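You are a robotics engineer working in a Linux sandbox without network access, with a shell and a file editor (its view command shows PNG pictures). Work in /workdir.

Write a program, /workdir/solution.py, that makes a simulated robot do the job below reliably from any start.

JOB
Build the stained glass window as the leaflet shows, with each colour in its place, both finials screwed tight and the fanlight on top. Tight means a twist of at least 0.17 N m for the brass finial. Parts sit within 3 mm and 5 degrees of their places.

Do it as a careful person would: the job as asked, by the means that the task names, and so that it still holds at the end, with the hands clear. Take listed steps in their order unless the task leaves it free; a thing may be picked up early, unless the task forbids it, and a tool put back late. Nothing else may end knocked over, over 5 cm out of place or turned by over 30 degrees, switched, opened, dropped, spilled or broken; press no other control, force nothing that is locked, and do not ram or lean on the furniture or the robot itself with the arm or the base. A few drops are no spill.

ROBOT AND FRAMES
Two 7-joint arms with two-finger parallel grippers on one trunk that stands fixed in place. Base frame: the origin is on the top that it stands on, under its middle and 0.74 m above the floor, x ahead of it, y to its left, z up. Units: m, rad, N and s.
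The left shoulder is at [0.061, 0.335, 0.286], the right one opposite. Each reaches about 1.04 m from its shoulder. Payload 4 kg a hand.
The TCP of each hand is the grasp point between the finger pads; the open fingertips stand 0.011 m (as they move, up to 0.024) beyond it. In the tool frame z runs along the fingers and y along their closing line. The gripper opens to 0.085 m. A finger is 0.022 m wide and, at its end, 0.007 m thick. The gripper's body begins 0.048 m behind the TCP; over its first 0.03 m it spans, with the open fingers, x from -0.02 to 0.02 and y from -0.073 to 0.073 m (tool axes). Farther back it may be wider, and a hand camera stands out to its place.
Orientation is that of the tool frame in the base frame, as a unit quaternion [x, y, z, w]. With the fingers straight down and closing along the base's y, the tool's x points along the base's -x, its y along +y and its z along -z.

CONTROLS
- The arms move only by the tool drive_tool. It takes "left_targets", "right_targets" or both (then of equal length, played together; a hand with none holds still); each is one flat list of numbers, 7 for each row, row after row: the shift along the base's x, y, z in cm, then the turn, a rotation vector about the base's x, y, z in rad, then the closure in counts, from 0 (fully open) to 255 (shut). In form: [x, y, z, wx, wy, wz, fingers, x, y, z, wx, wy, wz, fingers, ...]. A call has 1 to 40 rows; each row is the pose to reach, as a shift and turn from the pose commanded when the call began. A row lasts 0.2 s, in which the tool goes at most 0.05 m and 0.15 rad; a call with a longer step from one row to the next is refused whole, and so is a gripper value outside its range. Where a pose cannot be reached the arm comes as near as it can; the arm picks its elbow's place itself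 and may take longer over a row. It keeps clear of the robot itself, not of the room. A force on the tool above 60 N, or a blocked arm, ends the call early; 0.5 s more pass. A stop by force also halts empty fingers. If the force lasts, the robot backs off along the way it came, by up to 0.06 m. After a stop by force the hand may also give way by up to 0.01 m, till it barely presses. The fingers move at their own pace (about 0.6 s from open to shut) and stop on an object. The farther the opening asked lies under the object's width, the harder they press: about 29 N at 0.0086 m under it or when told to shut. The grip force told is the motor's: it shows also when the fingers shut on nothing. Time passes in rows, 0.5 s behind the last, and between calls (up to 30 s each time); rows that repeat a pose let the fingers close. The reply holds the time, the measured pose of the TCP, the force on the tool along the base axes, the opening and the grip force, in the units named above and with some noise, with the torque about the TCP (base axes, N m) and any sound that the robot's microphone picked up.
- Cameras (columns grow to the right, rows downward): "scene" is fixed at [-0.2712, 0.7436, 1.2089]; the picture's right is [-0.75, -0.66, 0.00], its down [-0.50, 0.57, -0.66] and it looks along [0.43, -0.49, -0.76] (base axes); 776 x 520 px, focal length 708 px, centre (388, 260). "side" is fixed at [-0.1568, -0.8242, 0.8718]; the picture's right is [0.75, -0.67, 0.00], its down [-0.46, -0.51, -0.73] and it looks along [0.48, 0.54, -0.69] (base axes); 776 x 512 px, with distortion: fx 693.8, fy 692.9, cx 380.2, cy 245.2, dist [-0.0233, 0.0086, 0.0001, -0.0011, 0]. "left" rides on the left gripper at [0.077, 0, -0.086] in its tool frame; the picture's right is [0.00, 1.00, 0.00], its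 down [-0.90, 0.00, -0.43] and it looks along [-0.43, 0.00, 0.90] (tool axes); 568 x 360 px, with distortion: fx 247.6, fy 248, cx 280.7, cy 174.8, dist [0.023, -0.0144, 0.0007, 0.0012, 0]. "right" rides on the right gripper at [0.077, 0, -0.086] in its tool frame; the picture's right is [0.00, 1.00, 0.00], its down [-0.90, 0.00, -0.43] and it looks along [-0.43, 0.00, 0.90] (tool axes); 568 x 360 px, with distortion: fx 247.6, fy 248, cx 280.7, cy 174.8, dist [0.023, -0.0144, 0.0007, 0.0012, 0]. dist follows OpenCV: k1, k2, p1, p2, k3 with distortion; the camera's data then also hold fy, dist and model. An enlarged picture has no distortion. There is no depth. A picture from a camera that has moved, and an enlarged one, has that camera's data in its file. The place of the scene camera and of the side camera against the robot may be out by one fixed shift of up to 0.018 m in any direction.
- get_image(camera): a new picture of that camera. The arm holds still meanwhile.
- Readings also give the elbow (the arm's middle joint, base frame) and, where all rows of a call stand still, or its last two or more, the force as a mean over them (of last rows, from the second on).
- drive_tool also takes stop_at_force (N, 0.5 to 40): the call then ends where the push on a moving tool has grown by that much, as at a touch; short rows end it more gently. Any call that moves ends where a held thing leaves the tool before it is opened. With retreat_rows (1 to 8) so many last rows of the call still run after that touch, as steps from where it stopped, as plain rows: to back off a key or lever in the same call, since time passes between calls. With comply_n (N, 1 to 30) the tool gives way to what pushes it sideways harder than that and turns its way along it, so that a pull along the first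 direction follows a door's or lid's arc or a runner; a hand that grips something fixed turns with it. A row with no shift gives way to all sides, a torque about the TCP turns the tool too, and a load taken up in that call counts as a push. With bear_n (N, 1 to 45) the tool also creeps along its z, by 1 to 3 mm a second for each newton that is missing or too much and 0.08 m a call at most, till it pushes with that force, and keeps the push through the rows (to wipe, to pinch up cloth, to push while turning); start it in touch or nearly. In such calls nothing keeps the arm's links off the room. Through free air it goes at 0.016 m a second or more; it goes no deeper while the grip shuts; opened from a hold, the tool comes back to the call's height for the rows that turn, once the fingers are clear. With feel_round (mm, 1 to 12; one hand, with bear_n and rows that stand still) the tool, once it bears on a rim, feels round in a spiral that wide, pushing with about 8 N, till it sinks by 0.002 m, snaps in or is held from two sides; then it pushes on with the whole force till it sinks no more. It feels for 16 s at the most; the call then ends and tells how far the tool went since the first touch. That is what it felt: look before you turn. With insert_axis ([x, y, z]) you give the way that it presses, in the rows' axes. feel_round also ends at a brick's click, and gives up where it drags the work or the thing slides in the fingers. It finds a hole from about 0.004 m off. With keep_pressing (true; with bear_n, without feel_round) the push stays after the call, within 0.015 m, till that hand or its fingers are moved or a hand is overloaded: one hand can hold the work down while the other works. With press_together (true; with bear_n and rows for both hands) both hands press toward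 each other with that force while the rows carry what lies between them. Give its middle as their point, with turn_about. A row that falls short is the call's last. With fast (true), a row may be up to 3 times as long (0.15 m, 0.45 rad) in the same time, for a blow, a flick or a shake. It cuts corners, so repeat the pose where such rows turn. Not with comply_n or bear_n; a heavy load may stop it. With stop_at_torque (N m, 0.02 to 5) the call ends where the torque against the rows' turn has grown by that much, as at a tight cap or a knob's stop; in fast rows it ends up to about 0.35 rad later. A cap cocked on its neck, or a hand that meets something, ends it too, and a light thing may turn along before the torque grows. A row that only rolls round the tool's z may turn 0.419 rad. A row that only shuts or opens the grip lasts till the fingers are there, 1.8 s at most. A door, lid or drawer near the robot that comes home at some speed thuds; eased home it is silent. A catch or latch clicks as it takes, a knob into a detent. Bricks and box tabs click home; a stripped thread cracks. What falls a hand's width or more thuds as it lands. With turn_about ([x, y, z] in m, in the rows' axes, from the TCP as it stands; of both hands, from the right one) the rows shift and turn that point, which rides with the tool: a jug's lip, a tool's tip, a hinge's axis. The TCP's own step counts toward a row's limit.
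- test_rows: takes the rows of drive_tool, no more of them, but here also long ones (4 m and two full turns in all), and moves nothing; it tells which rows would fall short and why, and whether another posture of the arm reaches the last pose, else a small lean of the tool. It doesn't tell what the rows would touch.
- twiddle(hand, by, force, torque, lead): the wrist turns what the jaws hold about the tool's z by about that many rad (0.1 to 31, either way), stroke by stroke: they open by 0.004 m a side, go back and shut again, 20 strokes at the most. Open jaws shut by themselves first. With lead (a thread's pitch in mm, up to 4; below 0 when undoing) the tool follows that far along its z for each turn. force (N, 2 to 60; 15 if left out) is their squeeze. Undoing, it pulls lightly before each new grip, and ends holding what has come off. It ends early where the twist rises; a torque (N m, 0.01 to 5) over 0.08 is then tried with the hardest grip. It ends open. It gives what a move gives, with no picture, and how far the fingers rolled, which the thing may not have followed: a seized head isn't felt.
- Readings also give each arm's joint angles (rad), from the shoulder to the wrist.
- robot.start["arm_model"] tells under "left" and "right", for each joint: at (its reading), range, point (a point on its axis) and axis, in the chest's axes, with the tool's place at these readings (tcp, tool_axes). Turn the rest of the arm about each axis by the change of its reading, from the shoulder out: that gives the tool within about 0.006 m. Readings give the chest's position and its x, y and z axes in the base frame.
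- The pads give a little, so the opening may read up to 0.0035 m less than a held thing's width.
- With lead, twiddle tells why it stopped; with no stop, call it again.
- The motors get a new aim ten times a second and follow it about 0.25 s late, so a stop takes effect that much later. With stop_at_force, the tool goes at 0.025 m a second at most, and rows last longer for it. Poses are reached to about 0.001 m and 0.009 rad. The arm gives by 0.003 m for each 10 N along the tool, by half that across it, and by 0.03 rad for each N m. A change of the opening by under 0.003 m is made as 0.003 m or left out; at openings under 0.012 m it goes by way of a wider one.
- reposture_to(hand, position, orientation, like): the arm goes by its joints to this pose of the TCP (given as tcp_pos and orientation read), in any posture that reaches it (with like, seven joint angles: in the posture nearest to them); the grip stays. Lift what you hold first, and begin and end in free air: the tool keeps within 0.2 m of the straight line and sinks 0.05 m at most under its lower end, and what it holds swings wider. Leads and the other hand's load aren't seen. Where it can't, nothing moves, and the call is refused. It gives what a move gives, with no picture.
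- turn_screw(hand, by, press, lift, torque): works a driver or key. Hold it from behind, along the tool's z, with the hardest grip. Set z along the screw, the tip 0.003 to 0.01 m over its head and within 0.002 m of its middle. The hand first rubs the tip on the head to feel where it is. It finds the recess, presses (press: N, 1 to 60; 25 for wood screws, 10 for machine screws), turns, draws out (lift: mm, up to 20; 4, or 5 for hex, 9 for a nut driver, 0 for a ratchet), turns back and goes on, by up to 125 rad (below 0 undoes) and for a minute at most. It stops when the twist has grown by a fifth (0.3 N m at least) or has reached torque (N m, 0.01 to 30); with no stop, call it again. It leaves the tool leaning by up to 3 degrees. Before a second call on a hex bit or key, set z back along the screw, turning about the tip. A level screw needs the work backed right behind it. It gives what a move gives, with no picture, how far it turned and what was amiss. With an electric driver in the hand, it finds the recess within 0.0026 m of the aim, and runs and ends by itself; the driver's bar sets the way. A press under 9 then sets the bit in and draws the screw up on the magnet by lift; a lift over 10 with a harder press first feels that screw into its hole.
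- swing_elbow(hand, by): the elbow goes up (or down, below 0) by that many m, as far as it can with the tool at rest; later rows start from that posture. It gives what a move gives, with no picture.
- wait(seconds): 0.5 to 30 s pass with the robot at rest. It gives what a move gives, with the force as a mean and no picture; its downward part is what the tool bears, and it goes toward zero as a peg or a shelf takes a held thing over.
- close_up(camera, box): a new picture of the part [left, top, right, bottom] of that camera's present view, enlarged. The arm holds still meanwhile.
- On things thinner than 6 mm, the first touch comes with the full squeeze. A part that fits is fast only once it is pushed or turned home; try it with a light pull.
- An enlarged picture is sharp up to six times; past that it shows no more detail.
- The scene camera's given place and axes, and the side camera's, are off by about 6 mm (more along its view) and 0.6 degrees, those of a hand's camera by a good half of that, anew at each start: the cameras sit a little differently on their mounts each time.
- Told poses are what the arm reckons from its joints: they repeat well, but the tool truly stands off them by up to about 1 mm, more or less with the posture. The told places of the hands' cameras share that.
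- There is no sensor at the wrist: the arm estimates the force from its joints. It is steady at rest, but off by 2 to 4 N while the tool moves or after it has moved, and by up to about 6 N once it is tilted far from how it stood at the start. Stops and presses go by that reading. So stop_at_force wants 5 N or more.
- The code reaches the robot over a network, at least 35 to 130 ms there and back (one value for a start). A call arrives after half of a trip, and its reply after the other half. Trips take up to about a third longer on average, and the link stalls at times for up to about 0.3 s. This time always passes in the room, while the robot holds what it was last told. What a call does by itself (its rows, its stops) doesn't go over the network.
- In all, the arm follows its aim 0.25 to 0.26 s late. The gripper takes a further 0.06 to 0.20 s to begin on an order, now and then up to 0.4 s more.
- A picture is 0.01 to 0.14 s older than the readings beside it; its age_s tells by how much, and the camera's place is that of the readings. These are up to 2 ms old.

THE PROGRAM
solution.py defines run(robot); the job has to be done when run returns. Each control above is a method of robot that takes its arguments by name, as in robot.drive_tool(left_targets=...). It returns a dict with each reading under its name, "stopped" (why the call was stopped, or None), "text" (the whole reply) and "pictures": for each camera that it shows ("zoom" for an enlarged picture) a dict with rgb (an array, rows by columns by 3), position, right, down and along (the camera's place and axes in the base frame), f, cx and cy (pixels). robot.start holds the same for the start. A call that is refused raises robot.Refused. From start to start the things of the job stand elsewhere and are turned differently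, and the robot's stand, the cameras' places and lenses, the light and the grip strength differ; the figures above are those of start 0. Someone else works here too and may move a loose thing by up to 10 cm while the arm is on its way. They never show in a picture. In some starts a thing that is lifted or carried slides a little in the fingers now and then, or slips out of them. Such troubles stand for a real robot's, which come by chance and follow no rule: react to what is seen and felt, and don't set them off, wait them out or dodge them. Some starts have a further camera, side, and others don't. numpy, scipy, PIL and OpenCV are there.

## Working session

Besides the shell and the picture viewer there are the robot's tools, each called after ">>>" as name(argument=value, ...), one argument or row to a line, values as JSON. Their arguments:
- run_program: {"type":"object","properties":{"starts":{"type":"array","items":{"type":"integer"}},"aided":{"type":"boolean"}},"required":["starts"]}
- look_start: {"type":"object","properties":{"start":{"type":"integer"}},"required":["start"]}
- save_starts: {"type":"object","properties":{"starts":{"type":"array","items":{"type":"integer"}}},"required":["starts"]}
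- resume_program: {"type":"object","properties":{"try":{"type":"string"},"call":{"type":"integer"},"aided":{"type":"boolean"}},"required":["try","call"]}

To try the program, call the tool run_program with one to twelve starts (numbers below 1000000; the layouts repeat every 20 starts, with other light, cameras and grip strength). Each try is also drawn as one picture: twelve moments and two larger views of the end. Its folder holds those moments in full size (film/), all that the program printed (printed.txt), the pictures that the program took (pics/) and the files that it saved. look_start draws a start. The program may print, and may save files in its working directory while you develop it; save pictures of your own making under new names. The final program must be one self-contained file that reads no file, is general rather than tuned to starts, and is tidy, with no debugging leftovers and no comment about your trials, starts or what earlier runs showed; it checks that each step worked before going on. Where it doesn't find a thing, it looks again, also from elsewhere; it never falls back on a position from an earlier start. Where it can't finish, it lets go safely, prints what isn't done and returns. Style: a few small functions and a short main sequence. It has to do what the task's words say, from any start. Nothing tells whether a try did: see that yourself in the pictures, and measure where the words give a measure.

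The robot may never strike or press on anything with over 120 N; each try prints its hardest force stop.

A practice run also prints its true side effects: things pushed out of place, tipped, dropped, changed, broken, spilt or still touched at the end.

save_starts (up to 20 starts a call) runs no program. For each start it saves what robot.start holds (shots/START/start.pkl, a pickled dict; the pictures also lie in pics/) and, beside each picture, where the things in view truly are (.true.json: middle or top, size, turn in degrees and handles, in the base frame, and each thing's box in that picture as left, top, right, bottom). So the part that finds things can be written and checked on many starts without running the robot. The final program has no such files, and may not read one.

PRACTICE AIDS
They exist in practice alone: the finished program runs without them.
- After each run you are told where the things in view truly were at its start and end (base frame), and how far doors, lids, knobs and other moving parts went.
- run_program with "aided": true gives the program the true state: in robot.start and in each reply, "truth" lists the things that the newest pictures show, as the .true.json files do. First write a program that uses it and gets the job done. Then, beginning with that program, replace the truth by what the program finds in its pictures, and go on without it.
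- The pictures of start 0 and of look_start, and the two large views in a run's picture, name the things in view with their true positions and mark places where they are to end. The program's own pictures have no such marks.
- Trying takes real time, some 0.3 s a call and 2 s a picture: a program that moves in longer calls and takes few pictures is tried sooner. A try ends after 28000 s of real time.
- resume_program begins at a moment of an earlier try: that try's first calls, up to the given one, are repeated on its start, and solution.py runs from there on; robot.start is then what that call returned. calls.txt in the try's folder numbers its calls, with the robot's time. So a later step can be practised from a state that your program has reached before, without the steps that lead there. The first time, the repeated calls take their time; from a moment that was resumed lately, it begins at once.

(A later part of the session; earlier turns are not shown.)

```bash
cd /workdir && ls && wc -l src/*.py exp/*.py && cat mk py
```

```text
__pycache__
ba.py
dev.py
exp
geo.py
m1.py
m2.py
mk
mont.py
pics
py
runs
shots
solution.py
src
start0
tmp
vlog.py
  108 src/1_geometry.py
  153 src/2_vision.py
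  134 src/3_search.py
  108 src/4_arm.py
   84 exp/base.py
   23 exp/e1.py
   27 exp/e2.py
   28 exp/e3.py
   40 exp/e4.py
   22 exp/e5.py
   24 exp/e6.py
   28 exp/e7.py
   52 exp/e8.py
   30 exp/hooks.py
   19 exp/s1.py
  880 total
#!/bin/bash
cd /workdir; cat src/*.py exp/hooks.py exp/$1.py > solution.py; python3 -m py_compile solution.py
#!/bin/bash
cd /workdir; rm -f tmp/a.png; OMP_NUM_THREADS=1 OPENBLAS_NUM_THREADS=1 PYTHONPATH=/workdir:$PYTHONPATH exec python3 "$@"
```

```bash
cd /workdir && cat src/1_geometry.py src/2_vision.py
```

```text
"""Builds the stained glass window of the leaflet.

Lengths are in mm, poses are 4 x 4 matrices in the base frame. A part's own axes are those it has in
the window: x across the window, y along it, z up, with the origin under its middle.
"""
import itertools

import cv2
import numpy as np
from numpy.linalg import inv, norm
from scipy.spatial import ConvexHull
from scipy.spatial.transform import Rotation


# ---------------------------------------------------------------- poses and shapes

def pose_of(position, rotation):
    pose = np.eye(4)
    pose[:3, :3], pose[:3, 3] = rotation.as_matrix(), position
    return pose


def shift(x=0.0, y=0.0, z=0.0):
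    return pose_of((x, y, z), Rotation.identity())


def turn(x=0.0, y=0.0, z=0.0):
    return pose_of((0, 0, 0), Rotation.from_rotvec((x, y, z), degrees=True))


def motion(six):
    """The pose for a shift in mm followed by a rotation vector in degrees."""
    return shift(*six[:3]) @ turn(*six[3:])


def carry(pose, points):
    return np.asarray(points, float) @ pose[:3, :3].T + pose[:3, 3]


def gap(start, end):
    """The shift (mm) and the turn (rad) from one pose to another, in base axes."""
    return end[:3, 3] - start[:3, 3], Rotation.from_matrix(end[:3, :3] @ start[:3, :3].T).as_rotvec()


def between(start, end, step, twist):
    """Poses on the straight way from start to end, at most step mm and twist rad apart."""
    way, spin = gap(start, end)
    count = int(max(norm(way) / step, norm(spin) / twist)) + 1
    first = Rotation.from_matrix(start[:3, :3])
    return [pose_of(start[:3, 3] + way * k, Rotation.from_rotvec(spin * k) * first)
            for k in np.arange(1, count + 1) / count]


def angle(a, b):
    return np.degrees(np.arccos(np.clip(np.dot(a, b) / norm(a) / norm(b), -1, 1)))


def box(xs, ys, zs):
    """Corners of a box; a single number stands for plus and minus that much."""
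    return np.array(list(itertools.product(*[(-s, s) if np.isscalar(s) else s for s in (xs, ys, zs)])), float)


def lathe(*rings, y=0.0, sides=12):
    """Corners of an upright round solid, from (radius, height) pairs."""
    turns = np.arange(sides) * 2 * np.pi / sides
    return np.array([(r * np.cos(a), y + r * np.sin(a), z) for r, z in rings for a in turns])


class Shape:
    """A union of convex solids, with points sampled along their edges."""

    def __init__(self, *solids, spacing=2.5):
        self.solids, self.corners, self.planes, samples = solids, np.vstack(solids), [], []
        self.middle = (self.corners.min(0) + self.corners.max(0)) / 2
        self.radius = norm(self.corners - self.middle, axis=1).max()
        for solid in solids:
            hull = ConvexHull(solid)
            normals = hull.equations[:, :3]
            self.planes.append(np.unique(hull.equations.round(4), axis=0))
            for i, j in ((i, j) for i, near in enumerate(hull.neighbors) for j in near if i < j):
                if normals[i] @ normals[j] < 0.9999:
                    a, b = solid[np.intersect1d(hull.simplices[i], hull.simplices[j])]
                    count = int(norm(b - a) / spacing) + 2
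                    samples += [(a + (b - a) * (k + 0.5) / count, (b - a) / norm(b - a), normals[i], normals[j])
                                for k in range(count)]
        self.edges, self.tangents, self.left_faces, self.right_faces = np.array(samples).transpose(1, 0, 2)

    def distance(self, points):
        """About how far points lie outside the shape (below 0: inside)."""
        return np.min([(points @ planes[:, :3].T + planes[:, 3]).max(1) for planes in self.planes], axis=0)


PITCH = 60.5       # from bar to bar
POST_Y = 125.0     # from the frame's middle to a stud
SILL_TOP, POST_TOP = 30.0, 180.0
ARC = np.radians(np.arange(0, 181, 7.5))
SHAPES = {
    "frame": Shape(box(18, 140, (20, SILL_TOP)),
                   *[box(9, (113 * s, 135 * s), (SILL_TOP, POST_TOP)) for s in (-1, 1)],
                   *[lathe((3, POST_TOP), (3, 205), y=POST_Y * s) for s in (-1, 1)]),
    "bar": Shape(np.vstack([box(6, 2, (0,)), box(8.5, 4.5, (6, 24))]), box(9, 9, (24, 174)),
                 lathe((2.5, 174), (2.5, 181), (0.8, 187), sides=8)),
    "pane": Shape(box(3, 25, (0, 50))),
    "rail": Shape(box(12, 140, (0, 12)), box(9, 81, (12, 22))),
    "finial": Shape(lathe((9, 0), (9, 3), (6, 7)), lathe((6, 7), (12.5, 13), (12.5, 24), (1, 40))),
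    "fanlight": Shape(np.array([(x, 75 * np.cos(a), 75 * np.sin(a)) for x in (-3, 3) for a in ARC])),
}
SLAB = Shape(box(50, 165, (0, 20)), spacing=50)


# ---------------------------------------------------------------- pictures

class Part:
    """A thing with a pose, told from whatever bears it: the table (None), the frame or a hand."""

    def __init__(self, kind, pose, bearer=None):
        self.kind, self.shape, self.bearer, self.local = kind, SHAPES[kind], bearer, pose
        self.colour = None

    @property
    def pose(self):
        return self.local if self.bearer is None else self.bearer.pose @ self.local

    @property
    def middle(self):
        return carry(self.pose, self.shape.middle)

    def put(self, pose, bearer):
        self.bearer, self.local = bearer, pose if bearer is None else inv(bearer.pose) @ pose

    def solids(self):
        return [carry(self.pose, solid) for solid in self.shape.solids]


class View:
    """A picture from a hand's camera, free of distortion, with the fingers masked out."""

    def __init__(self, picture, arm):
        self.arm = arm
        axes = np.array([picture[key] for key in ("right", "down", "along")]).T
        self.told = pose_of(1000 * np.array(picture["position"]), Rotation.from_matrix(axes))
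        self.lens = np.array([[picture["f"], 0, picture["cx"] - 0.5],
                              [0, picture.get("fy", picture["f"]), picture["cy"] - 0.5], [0, 0, 1]])
        self.rgb = np.asarray(picture["rgb"], np.float32)
        if "dist" in picture:
            self.rgb = cv2.undistort(self.rgb, self.lens, np.array(picture["dist"], float))
        self.blue = cv2.GaussianBlur(self.rgb[..., 2], (0, 0), 0.7)
        self.masked = self.draw([carry(arm.pose, solid) for solid in fingers(arm.width, 3)])
        self.masked[:3], self.masked[-3:], self.masked[:, :3], self.masked[:, -3:] = 1, 1, 1, 1

    @property
    def pose(self):
        return self.told @ self.arm.camera_error

    def project(self, points):
        """The pixels and depths of points."""
        inside = carry(inv(self.pose), points)
        depth = np.maximum(inside[:, 2], 3.0)
        return inside[:, :2] / depth[:, None] * self.lens.diagonal()[:2] + self.lens[:2, 2], depth

    def draw(self, solids):
        """A mask of the pixels that convex solids cover."""
        mask = np.zeros(self.blue.shape, np.uint8)
        for solid in solids:
            pixels, depth = self.project(solid)
            if depth.max() > 20:
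                outline = cv2.convexHull(np.clip(pixels, -8000, 8000).astype(np.float32))
                cv2.fillConvexPoly(mask, np.round(outline * 4).astype(np.int32), 1, shift=2)
        return mask


def sample(image, pixels):
    """An image's values at rows of pixels; beyond its border the border's own."""
    pixels = np.asarray(pixels, np.float32)
    if not pixels.size:
        return np.zeros(pixels.shape[:-1] + image.shape[2:])
    return cv2.remap(image, pixels, None, cv2.INTER_LINEAR, borderMode=cv2.BORDER_REPLICATE)


def outline(view, part, covered):
    """Where the part should stand out against a bright ground: points, their pixels and outward normals."""
    shape, pose = part.shape, part.pose
    rays = shape.edges - carry(inv(pose), view.pose[:3, 3])
    rim = (rays * shape.left_faces).sum(1) * (rays * shape.right_faces).sum(1) < 0
    if part.bearer is None and part.kind in ("bar", "pane", "fanlight") and pose[2, 2] > 0.9:
        rim &= shape.edges[:, 2] > 14      # the foot is hidden in its holder
    points = carry(pose, shape.edges[rim])
    pixels, depth = view.project(points)
    along = view.project(carry(pose, (shape.edges + shape.tangents)[rim]))[0] - pixels
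    outward = view.project(carry(pose, (shape.edges + shape.left_faces + shape.right_faces)[rim]))[0] - pixels
    normals = along[:, ::-1] * (1, -1) / (norm(along, axis=1, keepdims=True) + 1e-9)
    normals *= np.sign((normals * outward).sum(1, keepdims=True))
    scale = view.lens[0, 0] / depth
    probes = pixels[:, None] + normals[:, None] * np.stack([2 + 0 * scale, 3 + 1.5 * scale], 1)[..., None]
    clear = ~sample(covered, probes).any(1) & ~sample(view.masked, pixels[:, None])[:, 0].astype(bool)
    return points[clear], pixels[clear], normals[clear], scale[clear]


def edge_offsets(view, pixels, normals, reach):
    """How far along its normal, within reach pixels, each pixel meets a step from dark to bright."""
    steps = np.arange(-np.ceil(reach.max()) - 1.5, np.ceil(reach.max()) + 1.6, 0.5)
    profile = sample(view.blue, pixels[:, None] + normals[:, None] * steps[:, None])
    rise, steps = profile[:, 4:] - profile[:, :-4], steps[2:-2]
    contrast = rise / (profile[:, 4:] + profile[:, :-4] + 20)
    peaks = (rise[:, 1:-1] >= rise[:, :-2]) & (rise[:, 1:-1] > rise[:, 2:])
    merit = peaks * contrast[:, 1:-1] * np.maximum(1 - (steps[1:-1] / (reach[:, None] + 0.5)) ** 2, 0)
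    rows, best = np.arange(len(pixels)), merit.argmax(1) + 1
    before, peak, after = (rise[rows, best + k] for k in (-1, 0, 1))
    offsets = steps[best] + 0.25 * (after - before) / np.maximum(2 * peak - before - after, 1e-6)
    return np.where(merit.max(1) > 0.05, offsets, np.nan)


def misfits(view, part, others, reach):
    """The outline's misfit in mm, with its points and the directions in space that it is measured in."""
    covered = view.masked | view.draw([solid for thing in {part, *others} for solid in thing.solids()])
    points, pixels, normals, scale = outline(view, part, covered)
    if not len(points):
        return np.zeros(0), points, points, scale
    offsets = edge_offsets(view, pixels, normals, np.maximum(reach * scale, 2))
    inside = carry(inv(view.pose), points)
    directions = np.c_[normals, -(normals * inside[:, :2]).sum(1) / inside[:, 2]] @ view.pose[:3, :3].T
    return offsets / scale, points, directions, scale


def leverage(pose, points, directions):
    """How a small motion about a pose's axes moves points in their directions."""
    turning = np.cross(points - pose[:3, 3], directions) * np.radians(1)
    return np.c_[directions @ pose[:3, :3], turning @ pose[:3, :3]]


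def fit(part, views, others, slack, pivot=None, reach=6.0, arm=None):
    """Moves the part until its outline lies on the views' edges; returns the share that does.

    slack is how far it may be off, in mm and degrees, about its pivot. With an arm, the error of that
    arm's camera is fitted as well.
    """
    about = shift(*(part.shape.middle if pivot is None else pivot))
    stiffness = 1 / np.r_[slack, np.array([3, 3, 3, 0.4, 0.4, 0.4]) * (1 if arm else 1e-6)] ** 2
    moved = np.zeros(12)
    for width in reach * np.array([1, 1, 0.7, 0.5, 0.35, 0.25, 0.2]):
        matrix, wanted = np.diag(stiffness), -stiffness * moved
        for view in views:
            offsets, points, directions, scale = misfits(view, part, others, width)
            rows = np.c_[leverage(part.pose @ about, points, directions), -leverage(view.pose, points, directions)]
            noise = 0.3 + 0.7 / scale
            weights = np.nan_to_num(1 / (1 + (offsets / np.maximum(width / 2, 0.5 / scale)) ** 2) ** 2 / noise ** 2)
            matrix += rows.T @ (rows * weights[:, None])
            wanted += rows.T @ (weights * np.nan_to_num(offsets))
        change = np.linalg.solve(matrix, wanted)
        moved += change
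        part.local = part.local @ about @ motion(change[:6]) @ inv(about)
        if arm:
            arm.camera_error = arm.camera_error @ motion(change[6:])
    return agreement(part, views, others)


def agreement(part, views, others):
    """The share of the part's outline that lies on an edge in the views."""
    found = [misfits(view, part, others, 1.5) for view in views]
    close = np.concatenate([np.abs(offsets) < 0.5 + 0.7 / scale for offsets, _, _, scale in found])
    return close.sum() / (len(close) + 5)
```

```bash
cd /workdir && cat src/3_search.py src/4_arm.py exp/hooks.py exp/s1.py dev.py tmp/t3.py
```

```text
# ---------------------------------------------------------------- finding parts

CELL, GRID_LOW, GRID_SIZE = 4.0, np.array([70.0, -660.0, -2.0]), np.array([165, 305, 62])
LYING = {"bar": [turn(x=90), turn(y=90)], "pane": [turn(y=90)], "fanlight": [turn(y=90)],
         "rail": [turn(y=90), turn(y=180)], "finial": [turn(y=90)], "frame": []}
GLASS = {"red": (1, 0.2, 0.2), "yellow": (1, 0.7, 0.25), "green": (0.35, 1, 0.4), "blue": (0.3, 0.3, 1)}


def tones(view):
    """Per pixel: whether it is dark, is brass, is bare table, and counts at all."""
    spots = view.project(np.mgrid[150:560:15, -540:440:15, 0:1].reshape(3, -1).T)[0]
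    spots = spots[sample(view.masked, spots[:, None])[:, 0] == 0, None]
    _, green, blue = cv2.GaussianBlur(view.rgb, (0, 0), 0.7).transpose(2, 0, 1)
    warmth = (green - blue) / (green + blue + 10)
    warmth -= np.percentile(sample(warmth, spots), 80)
    dark = np.clip((0.65 - blue / np.percentile(sample(blue, spots), 60)) / 0.15, 0, 1)
    layers = [cv2.dilate(dark, np.ones((3, 3))), np.clip((warmth - 0.05) / 0.07, 0, 1),
              (dark == 0) & (warmth > -0.05), np.ones_like(dark)]
    return (np.dstack(layers) * (1 - view.masked[..., None])).astype(np.float32)


def level_of(view, image, level):
    """An image of a view, laid on one level of the grid."""
    plane = view.lens @ inv(view.pose)[:3] @ shift(*GRID_LOW) @ [[0, CELL, 0], [CELL, 0, 0], [0, 0, CELL * level], [0, 0, 1]]
    return cv2.warpPerspective(image, plane, tuple(GRID_SIZE[1::-1]), flags=cv2.INTER_LINEAR | cv2.WARP_INVERSE_MAP)


def filling(votes):
    """From summed tones, how surely cells are filled by something dark, and by brass."""
    dark, brass, _, counted = np.moveaxis(votes, -1, 0)
    return np.exp(0.5 * (dark - counted)) * np.clip(dark / 3, 0, 1) ** 2, (brass / np.maximum(counted, 3)) ** 2


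class Space:
    """Cells over the table, each with how well several views agree that a part fills it."""

    def __init__(self, views):
        self.views, self.random = views, np.random.default_rng(0)
        images = [tones(view) for view in views]
        ground = sum(level_of(view, image, 0.5) for view, image in zip(views, images))
        bare = cv2.morphologyEx((ground[..., 2] > 0.6 * ground[..., 3] + 0.3).astype(np.uint8), cv2.MORPH_OPEN, np.ones((3, 3)))
        _, labels, stats, _ = cv2.connectedComponentsWithStats(bare)
        top = np.argwhere(labels == 1 + stats[1:, cv2.CC_STAT_AREA].argmax()) * CELL + GRID_LOW[:2]
        self.table = np.c_[cv2.convexHull(top.astype(np.float32))[:, 0], np.zeros(len(cv2.convexHull(top.astype(np.float32))))]
        images = [image * view.draw([self.table])[..., None] for view, image in zip(views, images)]
        levels = [sum(level_of(view, image, level) for view, image in zip(views, images)) for level in range(GRID_SIZE[2])]
        self.cells = np.argwhere(np.maximum(*filling(np.stack(levels, 2)))[1:-1, 1:-1, 1:-1] > 0.1) + 1
        self.pixels = [np.clip(view.project(self.cells * CELL + GRID_LOW)[0].round().astype(int), 0, np.array(view.blue.shape[::-1]) - 1)
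                       for view in views]
        self.votes = np.array([image[rows, columns] for image, (columns, rows) in zip(images, map(np.transpose, self.pixels))])

    def explain(self, part):
        """Takes back the votes of the pixels that a known part accounts for."""
        for view, votes, pixels in zip(self.views, self.votes, self.pixels):
            covered = cv2.dilate(view.draw(part.solids()), np.ones((5, 5)))
            votes[covered[pixels[:, 1], pixels[:, 0]] > 0] = 0

    def search(self, kind):
        """The pose in which a part of that kind best fills the cells, and how well it does."""
        shape, random, field = SHAPES[kind], self.random, np.zeros(GRID_SIZE, np.float32)
        field[tuple(self.cells.T)] = filling(self.votes.sum(0))[kind == "finial"]
        points = random.uniform(shape.corners.min(0) - 10, shape.corners.max(0) + 10, (8000, 3))
        distance = shape.distance(points)
        body, shell = points[distance < -1][:80] - shape.middle, points[(distance > 5) & (distance < 10)][:80] - shape.middle
        cells, count = np.argwhere(field > 0.4) * CELL + GRID_LOW, 8000
        if not len(cells):
            return np.eye(4), 0.0
        loose = kind != "frame"
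        rests = Rotation.from_matrix([pose[:3, :3] for pose in [np.eye(4)] + LYING[kind]])
        turns = Rotation.from_rotvec(random.normal(0, 0.6, (count, 3)) * (random.random((count, 1)) < 0.3 * loose)) \
            * Rotation.from_euler("z", random.uniform(0, 2 * np.pi, count)) * rests[random.integers(len(rests), size=count)]
        middles = random.choice(cells, count) - turns.apply(random.choice(body, count))
        for spread in (12, 9, 6, 4, 3, 2, 1.5, 1, 0):
            if not loose:
                middles[:, 2] = shape.middle[2]
            spots = middles[:, None] + np.r_[body, shell] @ turns.as_matrix().transpose(0, 2, 1)
            index = np.clip(np.rint((spots - GRID_LOW) / CELL).astype(int), 0, GRID_SIZE - 1)
            filled = field[index[..., 0], index[..., 1], index[..., 2]]
            scores = filled[:, :len(body)].mean(1) - 0.8 * filled[:, len(body):].mean(1)
            best = np.repeat(np.argsort(-scores)[:15 + int(12 * spread)], 12)
            noise = random.normal(0, spread / 2, (len(best), 6)) * (np.arange(len(best)) % 12 > 0)[:, None]
            middles = middles[best] + noise[:, :3]
            turns = Rotation.from_rotvec(noise[:, 3:] * (loose, loose, 1) / shape.radius) * turns[best]
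        return pose_of(middles[0], turns[0]) @ shift(*-shape.middle), scores.max()


def about_middle(part, *turns):
    return [part.pose @ shift(*part.shape.middle) @ change @ shift(*-part.shape.middle) for change in turns]


def symmetries(kind):
    """The turns about its middle that leave a part as it is."""
    rounds = [turn(z=a) for a in range(0, 360, 30 if kind == "finial" else 180)]
    return [turn(x=a) @ spin for a in ((0, 90, 180, 270) if kind == "pane" else (0,)) for spin in rounds]


def guesses(part):
    """Poses of a part that look much alike from afar."""
    if part.kind == "finial":
        lying = [turn(z=yaw) @ turn(y=90) for yaw in range(0, 360, 45)]
        return [shift(*part.middle) @ pose @ shift(*-part.shape.middle) for pose in [np.eye(4)] + lying]
    turns = {"bar": [turn(x=end) @ turn(z=roll) for end in (0, 180) for roll in (0, 90)],
             "rail": [turn(y=roll) for roll in (0, 90, 180, 270)]}
    return about_middle(part, *turns.get(part.kind, [np.eye(4)]))


def identify(part, views, others):
    """Fits each guess of a loose part's pose to the views and keeps the best; returns how well it agrees."""
    part.local = max(about_middle(part, *symmetries(part.kind)), key=lambda pose: pose[2, 2])
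    spin = 0.01 if part.kind == "finial" else 10
    results = []
    for part.local in guesses(part):
        results.append((fit(part, views, others, (5, 5, 5, 10, 10, spin)), part.local))
    quality, part.local = max(results, key=lambda result: result[0])
    return quality


def glass_colour(pane, views, others):
    """The colour of a pane, from the views in which its face shows."""
    face = carry(pane.pose, np.mgrid[0:1, -13:14:2, 16:40:2].reshape(3, -1).T)
    total = np.zeros(3)
    for view in views:
        eye = view.pose[:3, 3]
        facing = abs(np.cos(np.radians(angle(pane.middle - eye, pane.pose[:3, 0]))))
        nearer = [solid for part in others if norm(part.middle - eye) < norm(pane.middle - eye) - 10
                  and part.kind != "frame" for solid in part.solids()]
        pixels = view.project(face)[0][:, None]
        shown = sample(view.masked | view.draw(nearer), pixels)[:, 0] == 0
        if facing > 0.25:
            rgb = sample(view.rgb, pixels)[shown, 0]
            total += facing * ((rgb - rgb.min(1, keepdims=True)) / (rgb.max(1, keepdims=True) + 20)).sum(0)
    return min(GLASS, key=lambda name: angle(total + 1e-9, np.array(GLASS[name]) - min(GLASS[name]))), total


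# ---------------------------------------------------------------- arms

class Mishap(Exception):
    """Something isn't as expected, and the table has to be looked over anew."""


def hand_pose(position, yaw, pitch=0.0):
    """Fingers down, then leaned away from the camera by pitch; at yaw 0 the camera is on the robot's side."""
    return shift(*position) @ turn(z=yaw) @ turn(y=180 - pitch)


def fingertip(width):
    """How far the fingertips stand beyond the TCP at an opening."""
    return 24 - 13 * (width / 85) ** 2


def fingers(width, margin=0.0):
    """The moving solids of a gripper in its tool frame."""
    inner, tip, solids = width / 2, fingertip(width), []
    for side in (-1, 1):
        def cut(z, x, near, far):
            return box(x + margin, (side * (near - margin / 3), side * (far + margin)), (z,))
        solids += [np.vstack([cut(tip + margin / 3, 11, inner, inner + 7), cut(tip - 40, 11, inner, inner + 15)]),
                   np.vstack([cut(tip - 40, 11, inner, inner + 15), cut(tip - 54, 19.5, inner, inner + 22),
                              cut(-60, 19.5, inner / 3, 55 + inner / 3), cut(-78, 19.5, 0, 65 + inner / 5)])]
    return solids


class Arm:
    def __init__(self, robot, name):
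        self.robot, self.name, self.side = robot, name, 1 if name == "left" else -1
        self.shoulder = np.array([61.0, 335.0 * self.side, 286.0])
        self.rest = hand_pose((300, 620 * self.side, 430), 180)
        self.camera_error, self.closure, self.held = np.eye(4), 0, None
        self.read(robot.start)
        self.aim = self.pose
        first = self.look()
        self.mount, self.lens, self.size = inv(self.pose) @ first.told, first.lens, np.array(first.blue.shape[::-1])

    def read(self, reply):
        position, orientation = (reply[f"{self.name}_{key}"] for key in ("tcp_pos", "orientation"))
        self.pose = pose_of(1000 * np.array(position), Rotation.from_quat(orientation))
        self.width = 1000 * reply[self.name + "_grip_width"]
        self.torque = np.array(reply[self.name + "_ft_torque"])
        return reply

    def rows(self, poses):
        steps = [gap(self.aim, pose) for pose in poses]
        return {self.name + "_targets": [float(n) for way, spin in steps for n in (*way / 10, *spin, self.closure)]}

    def reaches(self, *path):
        poses = [pose for a, b in zip((self.aim, *path), path) for pose in between(a, b, 250, 1.0)]
        try:
            return "every row is in reach" in self.robot.test_rows(**self.rows(poses))["text"]
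        except self.robot.Refused:
            return False

    def move(self, goal, step=40.0, **options):
        """Goes straight to a pose; tells whether something stopped it on the way."""
        poses = between(self.aim, goal, step, 0.13)
        for first in range(0, len(poses), 40):
            part = poses[first:first + 40]
            reply = self.read(self.robot.drive_tool(**self.rows(part), **options))
            short = reply["stopped"] or "out of reach" in reply["text"]
            self.aim = self.pose if short else part[-1]
            if self.held and self.width < 2:
                raise Mishap(f"the {self.held.kind} slipped out of the fingers")
            if short:
                return True
        return False

    def follow(self, *path):
        for pose in path:
            way, spin = gap(self.aim, pose)
            if (norm(way) > 0.2 or norm(spin) > 0.002) and self.move(pose) and self.move(pose):
                raise Mishap(f"the {self.name} arm was held up on its way")

    def open(self, width):
        """Sets the opening; 0 grips."""
        self.closure = 255 if width <= 0 else round(np.interp(width, (0, 18, 25, 42, 49, 85), (250, 200, 180, 130, 110, 0)))
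        self.read(self.robot.drive_tool(**self.rows([self.aim])))

    def swing_to(self, goal, like=None):
        """Goes to a pose by the joints, in whatever posture reaches it."""
        reply = self.read(self.robot.reposture_to(
            hand=self.name, position=(goal[:3, 3] / 1000).tolist(),
            orientation=Rotation.from_matrix(goal[:3, :3]).as_quat().tolist(), **({"like": like} if like else {})))
        self.aim = self.pose if reply["stopped"] else goal

    def park(self):
        """Rises and stands aside, with the elbow up."""
        if norm(gap(self.pose, self.rest)[0]) > 10:
            self.move(shift(z=max(self.rest[2, 3] - self.aim[2, 3], 0)) @ self.aim)
            self.swing_to(self.rest, like=[-0.87, 0.2, 0.0, 1.25, 0.0, 1.7, 0.8])

    def look(self, points=None):
        """Takes a picture; with points, one enlarged as far as it still shows them."""
        if points is None:
            return View(self.robot.get_image(camera=self.name)["pictures"][self.name], self)
        inside = carry(inv(self.pose @ self.mount), points) @ self.lens.T
        pixels = np.clip(inside[:, :2] / np.maximum(inside[:, 2:], 10), 0, self.size)
        low, high = pixels.min(0) - 14, pixels.max(0) + 14
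        half = self.size / 2 * np.clip(((high - low) / self.size).max(), 0.2, 0.9)
        middle = np.clip((low + high) / 2, half, self.size - half)
        reply = self.robot.close_up(camera=self.name, box=np.r_[middle - half, middle + half].tolist())
        return View(reply["pictures"]["zoom"], self)

# ======================= dev hooks =======================
import pickle, time
np.set_printoptions(precision=2, suppress=True, linewidth=200)
LOG, STATE = [], dict(tag="", truth=None, time=0, calls=0)
def six(T): return np.r_[T[:3,3], Rotation.from_matrix(T[:3,:3]).as_rotvec(degrees=True)]
class Spy:
    def __init__(s, robot): s._r = robot; s.start = robot.start; s.Refused = robot.Refused
    def __getattr__(s, name):
        f = getattr(s._r, name)
        def call(**kw):
            try: r = f(**kw)
            except s.Refused as e:
                print("   REFUSED", name, str(e)[:200]); raise
            STATE["calls"] += 1
            if "time" in r: STATE["time"] = r["time"]
            if r.get("truth"): STATE["truth"] = r["truth"]
            if name != "test_rows":
                extra = [l for l in r["text"].split("\n") if l.startswith("heard") or "out of reach" in l]
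                if r.get("stopped") or extra: print("   #%d t=%s %s" % (STATE["calls"], STATE["time"], name), (r.get("stopped") or "")[:90], [e[:150] for e in extra])
            elif "every row is in reach" not in r["text"]: STATE["why"] = r["text"]
            return r
        return call
_view_init = View.__init__
def _logged(self, picture, arm):
    _view_init(self, picture, arm); self.index = len(LOG)
    LOG.append(dict(tag=STATE["tag"], hand=arm.name, pose=arm.pose, width=arm.width, pic=picture, error=arm.camera_error, truth=STATE["truth"], call=STATE["calls"], time=STATE["time"]))
View.__init__ = _logged
def dump():
    pickle.dump(LOG, open("log.pkl", "wb")); print("\n" * 3000)
def run(robot):
    robot = Spy(robot)
    arms = [Arm(robot, n) for n in ("left", "right")]
    try:
        for a in arms: a.park()
        for a in arms:
            STATE["tag"] = "survey"
            far = 440 if a.side > 0 else 540
            for k, y in enumerate(np.linspace(far, 0, 9)):
                x = (340, 150, 540)[k % 3]
                p = hand_pose((x + 70 * (x < 200) * (y < 200), (y + 30) * a.side, 390), 180 - 90 * a.side, -15)
                if a.reaches(p): a.follow(p); a.look()
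                else: print("no", k, STATE["why"][:200])
            F = [t for t in STATE["truth"] if "frame" in t["name"]][0]["centre"]
            STATE["tag"] = "cal"
            for yaw, dx, dy in ((90, 100, -50), (90, -80, -50), (180, 40, 0), (270, -80, 50), (270, 100, 50)):
                a.follow(hand_pose((1000 * F[0] + dx, 1000 * F[1] + dy * a.side, 290), 180 + (yaw - 180) * a.side)); a.look()
            a.park()
    finally: dump()
# offline helpers
import pickle,glob,numpy as np,cv2,types
np.set_printoptions(precision=2,suppress=True,linewidth=200)
src=''.join(open(f).read() for f in sorted(glob.glob('/workdir/src/*.py')))
exec(compile(src,'sol','exec'))
class FakeArm:
    def __init__(s,name): s.name=name; s.camera_error=np.eye(4)
def oldviews(run,arms=None):
    arms=arms or {n:FakeArm(n) for n in('left','right')}; V=[]
    for e in pickle.load(open(f'/workdir/runs/{run}/log.pkl','rb')):
        if e.get('hand') not in arms or 'pic' not in e: V.append(None); continue
        a=arms[e['hand']]
        if 'pose' in e: a.pose=e['pose']; a.width=e['width']
        else: a.pose=pose_of(e['p']*1000,Rotation.from_matrix(e['R'])); a.width=e['w']*1000
        v=View(e['pic'],a); v.tag=e['tag']; v.entry=e; v.tool=a.pose; V.append(v)
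    return V,arms
def overlay(v,parts,others=None,k=2,crop=None,mask=True,text=''):
    im=(255*(np.clip(v.rgb[:,:,::-1],0,255)/255.)**0.7).astype(np.uint8)
    im=cv2.resize(im,None,fx=k,fy=k,interpolation=cv2.INTER_CUBIC)
    if mask:
        cs,_=cv2.findContours(cv2.resize(v.masked,None,fx=k,fy=k,interpolation=cv2.INTER_NEAREST),cv2.RETR_LIST,cv2.CHAIN_APPROX_SIMPLE); cv2.drawContours(im,cs,-1,(255,128,0),1)
    for p in parts:
        off,pts,_,sc=misfits(v,p,parts if others is None else others,1.5)
        if not len(pts): continue
        for (x,y),o,s in zip(v.project(pts)[0],off,sc):
            cv2.circle(im,(int(((x+.5)*k-.5)*8),int(((y+.5)*k-.5)*8)),8,(0,255,0) if abs(o)<.5+.7/s else (255,0,255),-1,cv2.LINE_AA,3)
    if crop is not None:
        c=(v.project(carry(crop.pose,crop.shape.corners))[0]+.5)*k; lo=np.maximum(c.min(0)-20,0).astype(int); hi=np.maximum(c.max(0)+20,lo+5).astype(int)
        im=im[lo[1]:hi[1],lo[0]:hi[0]].copy()
    if text and im.size: cv2.putText(im,text,(4,14),0,.5,(0,255,255),1)
    return im
def sheet(ims,cols,out='/workdir/tmp/a.png',size=None):
    ims=[i for i in ims if i.size]
    if size: ims=[cv2.resize(i,None,fx=min(size[0]/i.shape[1],size[1]/i.shape[0]),fy=min(size[0]/i.shape[1],size[1]/i.shape[0]),interpolation=cv2.INTER_AREA) for i in ims]
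    H=max(i.shape[0] for i in ims);W=max(i.shape[1] for i in ims)
    M=np.zeros(((len(ims)+cols-1)//cols*H,cols*W,3),np.uint8)
    for n,i in enumerate(ims): M[n//cols*H:n//cols*H+i.shape[0],n%cols*W:n%cols*W+i.shape[1]]=i
    cv2.imwrite(out,M)
def six(T): return np.r_[T[:3,3],Rotation.from_matrix(T[:3,:3]).as_rotvec(degrees=True)]
from dev import *
import sys,time
def topview(sp):
    f=np.zeros((2,*GRID_SIZE)); f[(slice(None),*sp.cells.T)]=filling(sp.votes.sum(0)); d,b=f.max(3); d2,b2=f.max(1)
    d,b=np.vstack([d,d2.T[::-1]]),np.vstack([b,b2.T[::-1]])
    top=np.dstack([d*(1-b),d,np.maximum(d,b)]).copy(); cv2.polylines(top,[((sp.table-GRID_LOW)[:,1::-1]/CELL).astype(np.int32)],True,(0,1,0)); return top
def analyse(run,verbose=True):
    V,A=oldviews(run); V=[v for v in V if v and v.tag in('survey','cal')]
    S=[v for v in V if v.tag=='survey']
    t=time.time(); sp=Space(S); t1=time.time()-t
    pose,sc=sp.search('frame'); F=Part('frame',pose)
    print(run,'frame',six(pose),round(sc,2),round(t1,2))
    for a in A.values():
        q=fit(F,[v for v in V if v.arm is a],[],(5,5,.1,.02,.02,2),arm=a,reach=9); q=fit(F,[v for v in V if v.arm is a],[],(5,5,.1,.02,.02,2),arm=a,reach=4); print('  ',a.name,round(q,2),six(F.pose),six(a.camera_error))
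    sp=Space(V); P=[F]; sp.explain(F); top=topview(sp)
    truth={}
    for v in V:
        for t in v.entry['truth'] or []: truth[(t['name'],tuple(t['centre']))]=1
    for kind,n in (('rail',1),('fanlight',1),('bar',3),('pane',12),('finial',2)):
        for i in range(n+1):
            t=time.time(); pose,sc=sp.search(kind); p=Part(kind,pose); t1=time.time()-t
            near=[v for v in V if not sample(v.masked,v.project([p.middle])[0][:,None]).any()]
            q=identify(p,near,P) if near else 0
            tr=min(truth,key=lambda k:norm(np.array(k[1])*1000-p.middle)); d=p.middle-np.array(tr[1])*1000
            col=glass_colour(p,near,P) if kind=='pane' else ''
            if verbose: print('  ',kind if i<n else 'EXTRA '+kind,round(sc,2),round(q,2),len(near),p.middle.round(0),'up',p.pose[:3,2],(tr[0][:6],d) if norm(d)<20 else '',col,round(t1,2),round(time.time()-t,2))
            if i<n: P.append(p); sp.explain(p)
    return V,P,top
if __name__=='__main__':
    V,P,top=analyse(sys.argv[1])
    sheet([cv2.resize((top*255).astype(np.uint8),None,fx=2.6,fy=2.6)]+[overlay(V[i],P,k=1.5,mask=False) for i in (2,3,15)],2)
```

View /workdir/start0/pics/000_scene.png

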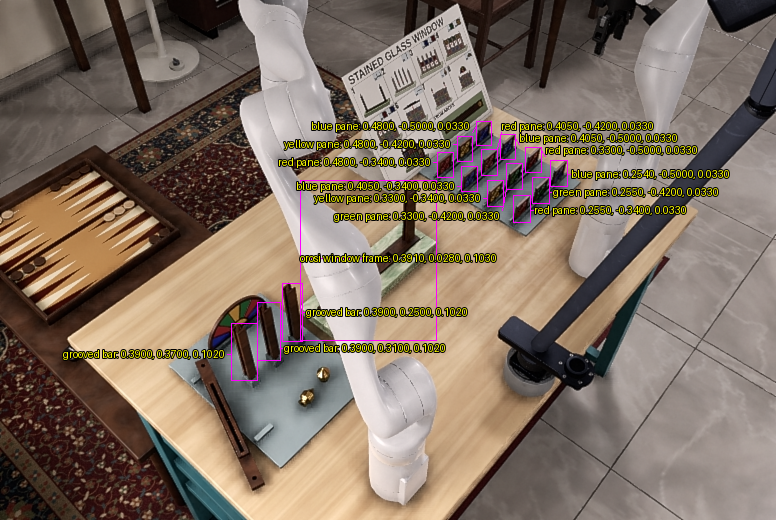

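```bash
cd /workdir && ls runs shots | head -80; ./py tmp/t3.py 013_start7
```

```text
runs:
002_start0
003_start0
004_start0
005_start0
006_start0
007_start0
008_start0
009_start0
010_start0
011_start0
011_start1
011_start2
011_start3
011_start4
011_start5
011_start6
011_start7
011_start8
011_start9
012_start2
012_start7
013_start10
013_start13
013_start16
013_start19
013_start2
013_start7

shots:
0
1
10
11
12
13
14
15
16
17
18
19
2
3
4
5
6
7
8
9
013_start7 frame [ 278.76   14.97    0.     -0.     -0.   -179.86] 0.73 1.5
   left 0.87 [ 279.87   21.05    0.02   -0.01    0.04 -179.92] [-1.66 -1.2  -0.44 -0.06 -0.3   0.36]
   right 0.82 [ 281.03   21.69   -0.06    0.13    0.05 -179.93] [ 2.71  0.36  3.62  0.45 -0.22 -0.03]
   rail 0.73 0.46 14 [344. 271.  19.] up [-0.11 -0.02  0.99]   0.13 0.55
   EXTRA rail 0.62 0.26 13 [390. 270.  11.] up [-0.   -0.01  1.  ]   0.13 0.55
   fanlight 0.81 0.5 13 [394. 300.  39.] up [ 0.05 -0.06  1.  ]   0.13 0.21
   EXTRA fanlight 0.61 0.26 13 [293. 328.  37.] up [0.23 0.17 0.96]   0.13 0.21
   bar 0.8 0.43 14 [290. 251.  88.] up [ 0.06 -0.01 -1.  ] ('groove', array([  0.17,   0.56, -14.2 ]))  0.12 0.54
   bar 0.74 0.37 14 [292. 310.  77.] up [0.08 0.03 1.  ]   0.12 0.56
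   bar 0.69 0.28 15 [264. 207.   9.] up [ 1.   -0.06  0.03]   0.12 0.62
   EXTRA bar 0.6 0.33 14 [285. 298.  13.] up [-0.02 -1.    0.06]   0.12 0.57
   pane 0.77 0.28 13 [284. 355.  16.] up [ 0.26 -0.03  0.96]  ('green', array([ 3.14, 26.18, 27.39])) 0.11 0.2
   pane 0.7 0.32 13 [372. 294. 107.] up [0.02 0.   1.  ]  ('yellow', array([105.35,  88.61,   2.28])) 0.11 0.2
   pane 0.6 0.45 14 [285. 270.  10.] up [-0.11 -0.03  0.99]  ('blue', array([ 0.05, 10.84, 11.84])) 0.11 0.21
   pane 0.61 0.28 14 [237. 262.  12.] up [-0.52 -0.41  0.74]  ('yellow', array([190.97, 123.16,   5.23])) 0.11 0.22
   pane 0.61 0.23 13 [383. 276.  24.] up [ 0.07 -0.19  0.98]  ('blue', array([ 0.16,  9.57, 11.16])) 0.11 0.22
   pane 0.63 0.28 10 [330. 346.  91.] up [ 0.14 -0.09  0.99]  ('yellow', array([43.87, 19.48,  8.23])) 0.12 0.22
   pane 0.59 0.42 19 [ 271. -120.    9.] up [ 0.2  -0.01  0.98]  ('yellow', array([267.33, 102.16,   0.  ])) 0.12 0.29
   pane 0.57 0.59 13 [332. 340.   9.] up [0.23 0.14 0.96]  ('yellow', array([47.37, 22.68,  7.98])) 0.11 0.23
   pane 0.55 0.49 13 [299. 354.  33.] up [0.01 0.09 1.  ]  ('green', array([3.94, 7.81, 8.05])) 0.11 0.23
   pane 0.46 0.36 8 [ 502. -255.  113.] up [0.07 0.18 0.98]  ('yellow', array([54.76, 33.48,  1.75])) 0.12 0.2
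   pane 0.52 0.52 18 [269. 191.   7.] up [ 0.29 -0.1   0.95]  ('yellow', array([135.91,  91.42,   0.  ])) 0.11 0.28
   pane 0.5 0.3 14 [377. 211.  14.] up [-0.19 -0.09  0.98]  ('yellow', array([101.66,  68.67,  11.6 ])) 0.11 0.25
   EXTRA pane 0.44 0.27 12 [400. 362.  44.] up [-0.28  0.11  0.95]  ('blue', array([17.21,  1.44, 23.22])) 0.12 0.25
   finial 0.15 0.69 14 [224. 262.  23.] up [-0.99  0.11 -0.06]   0.12 1.46
   finial 0.0 0.21 15 [ 0.  0. 21.] up [1.   0.04 0.08]   0.01 1.59
   EXTRA finial 0.0 0.23 15 [-2.  0. 19.] up [ 0.69 -0.72 -0.01]   0.01 1.57
```

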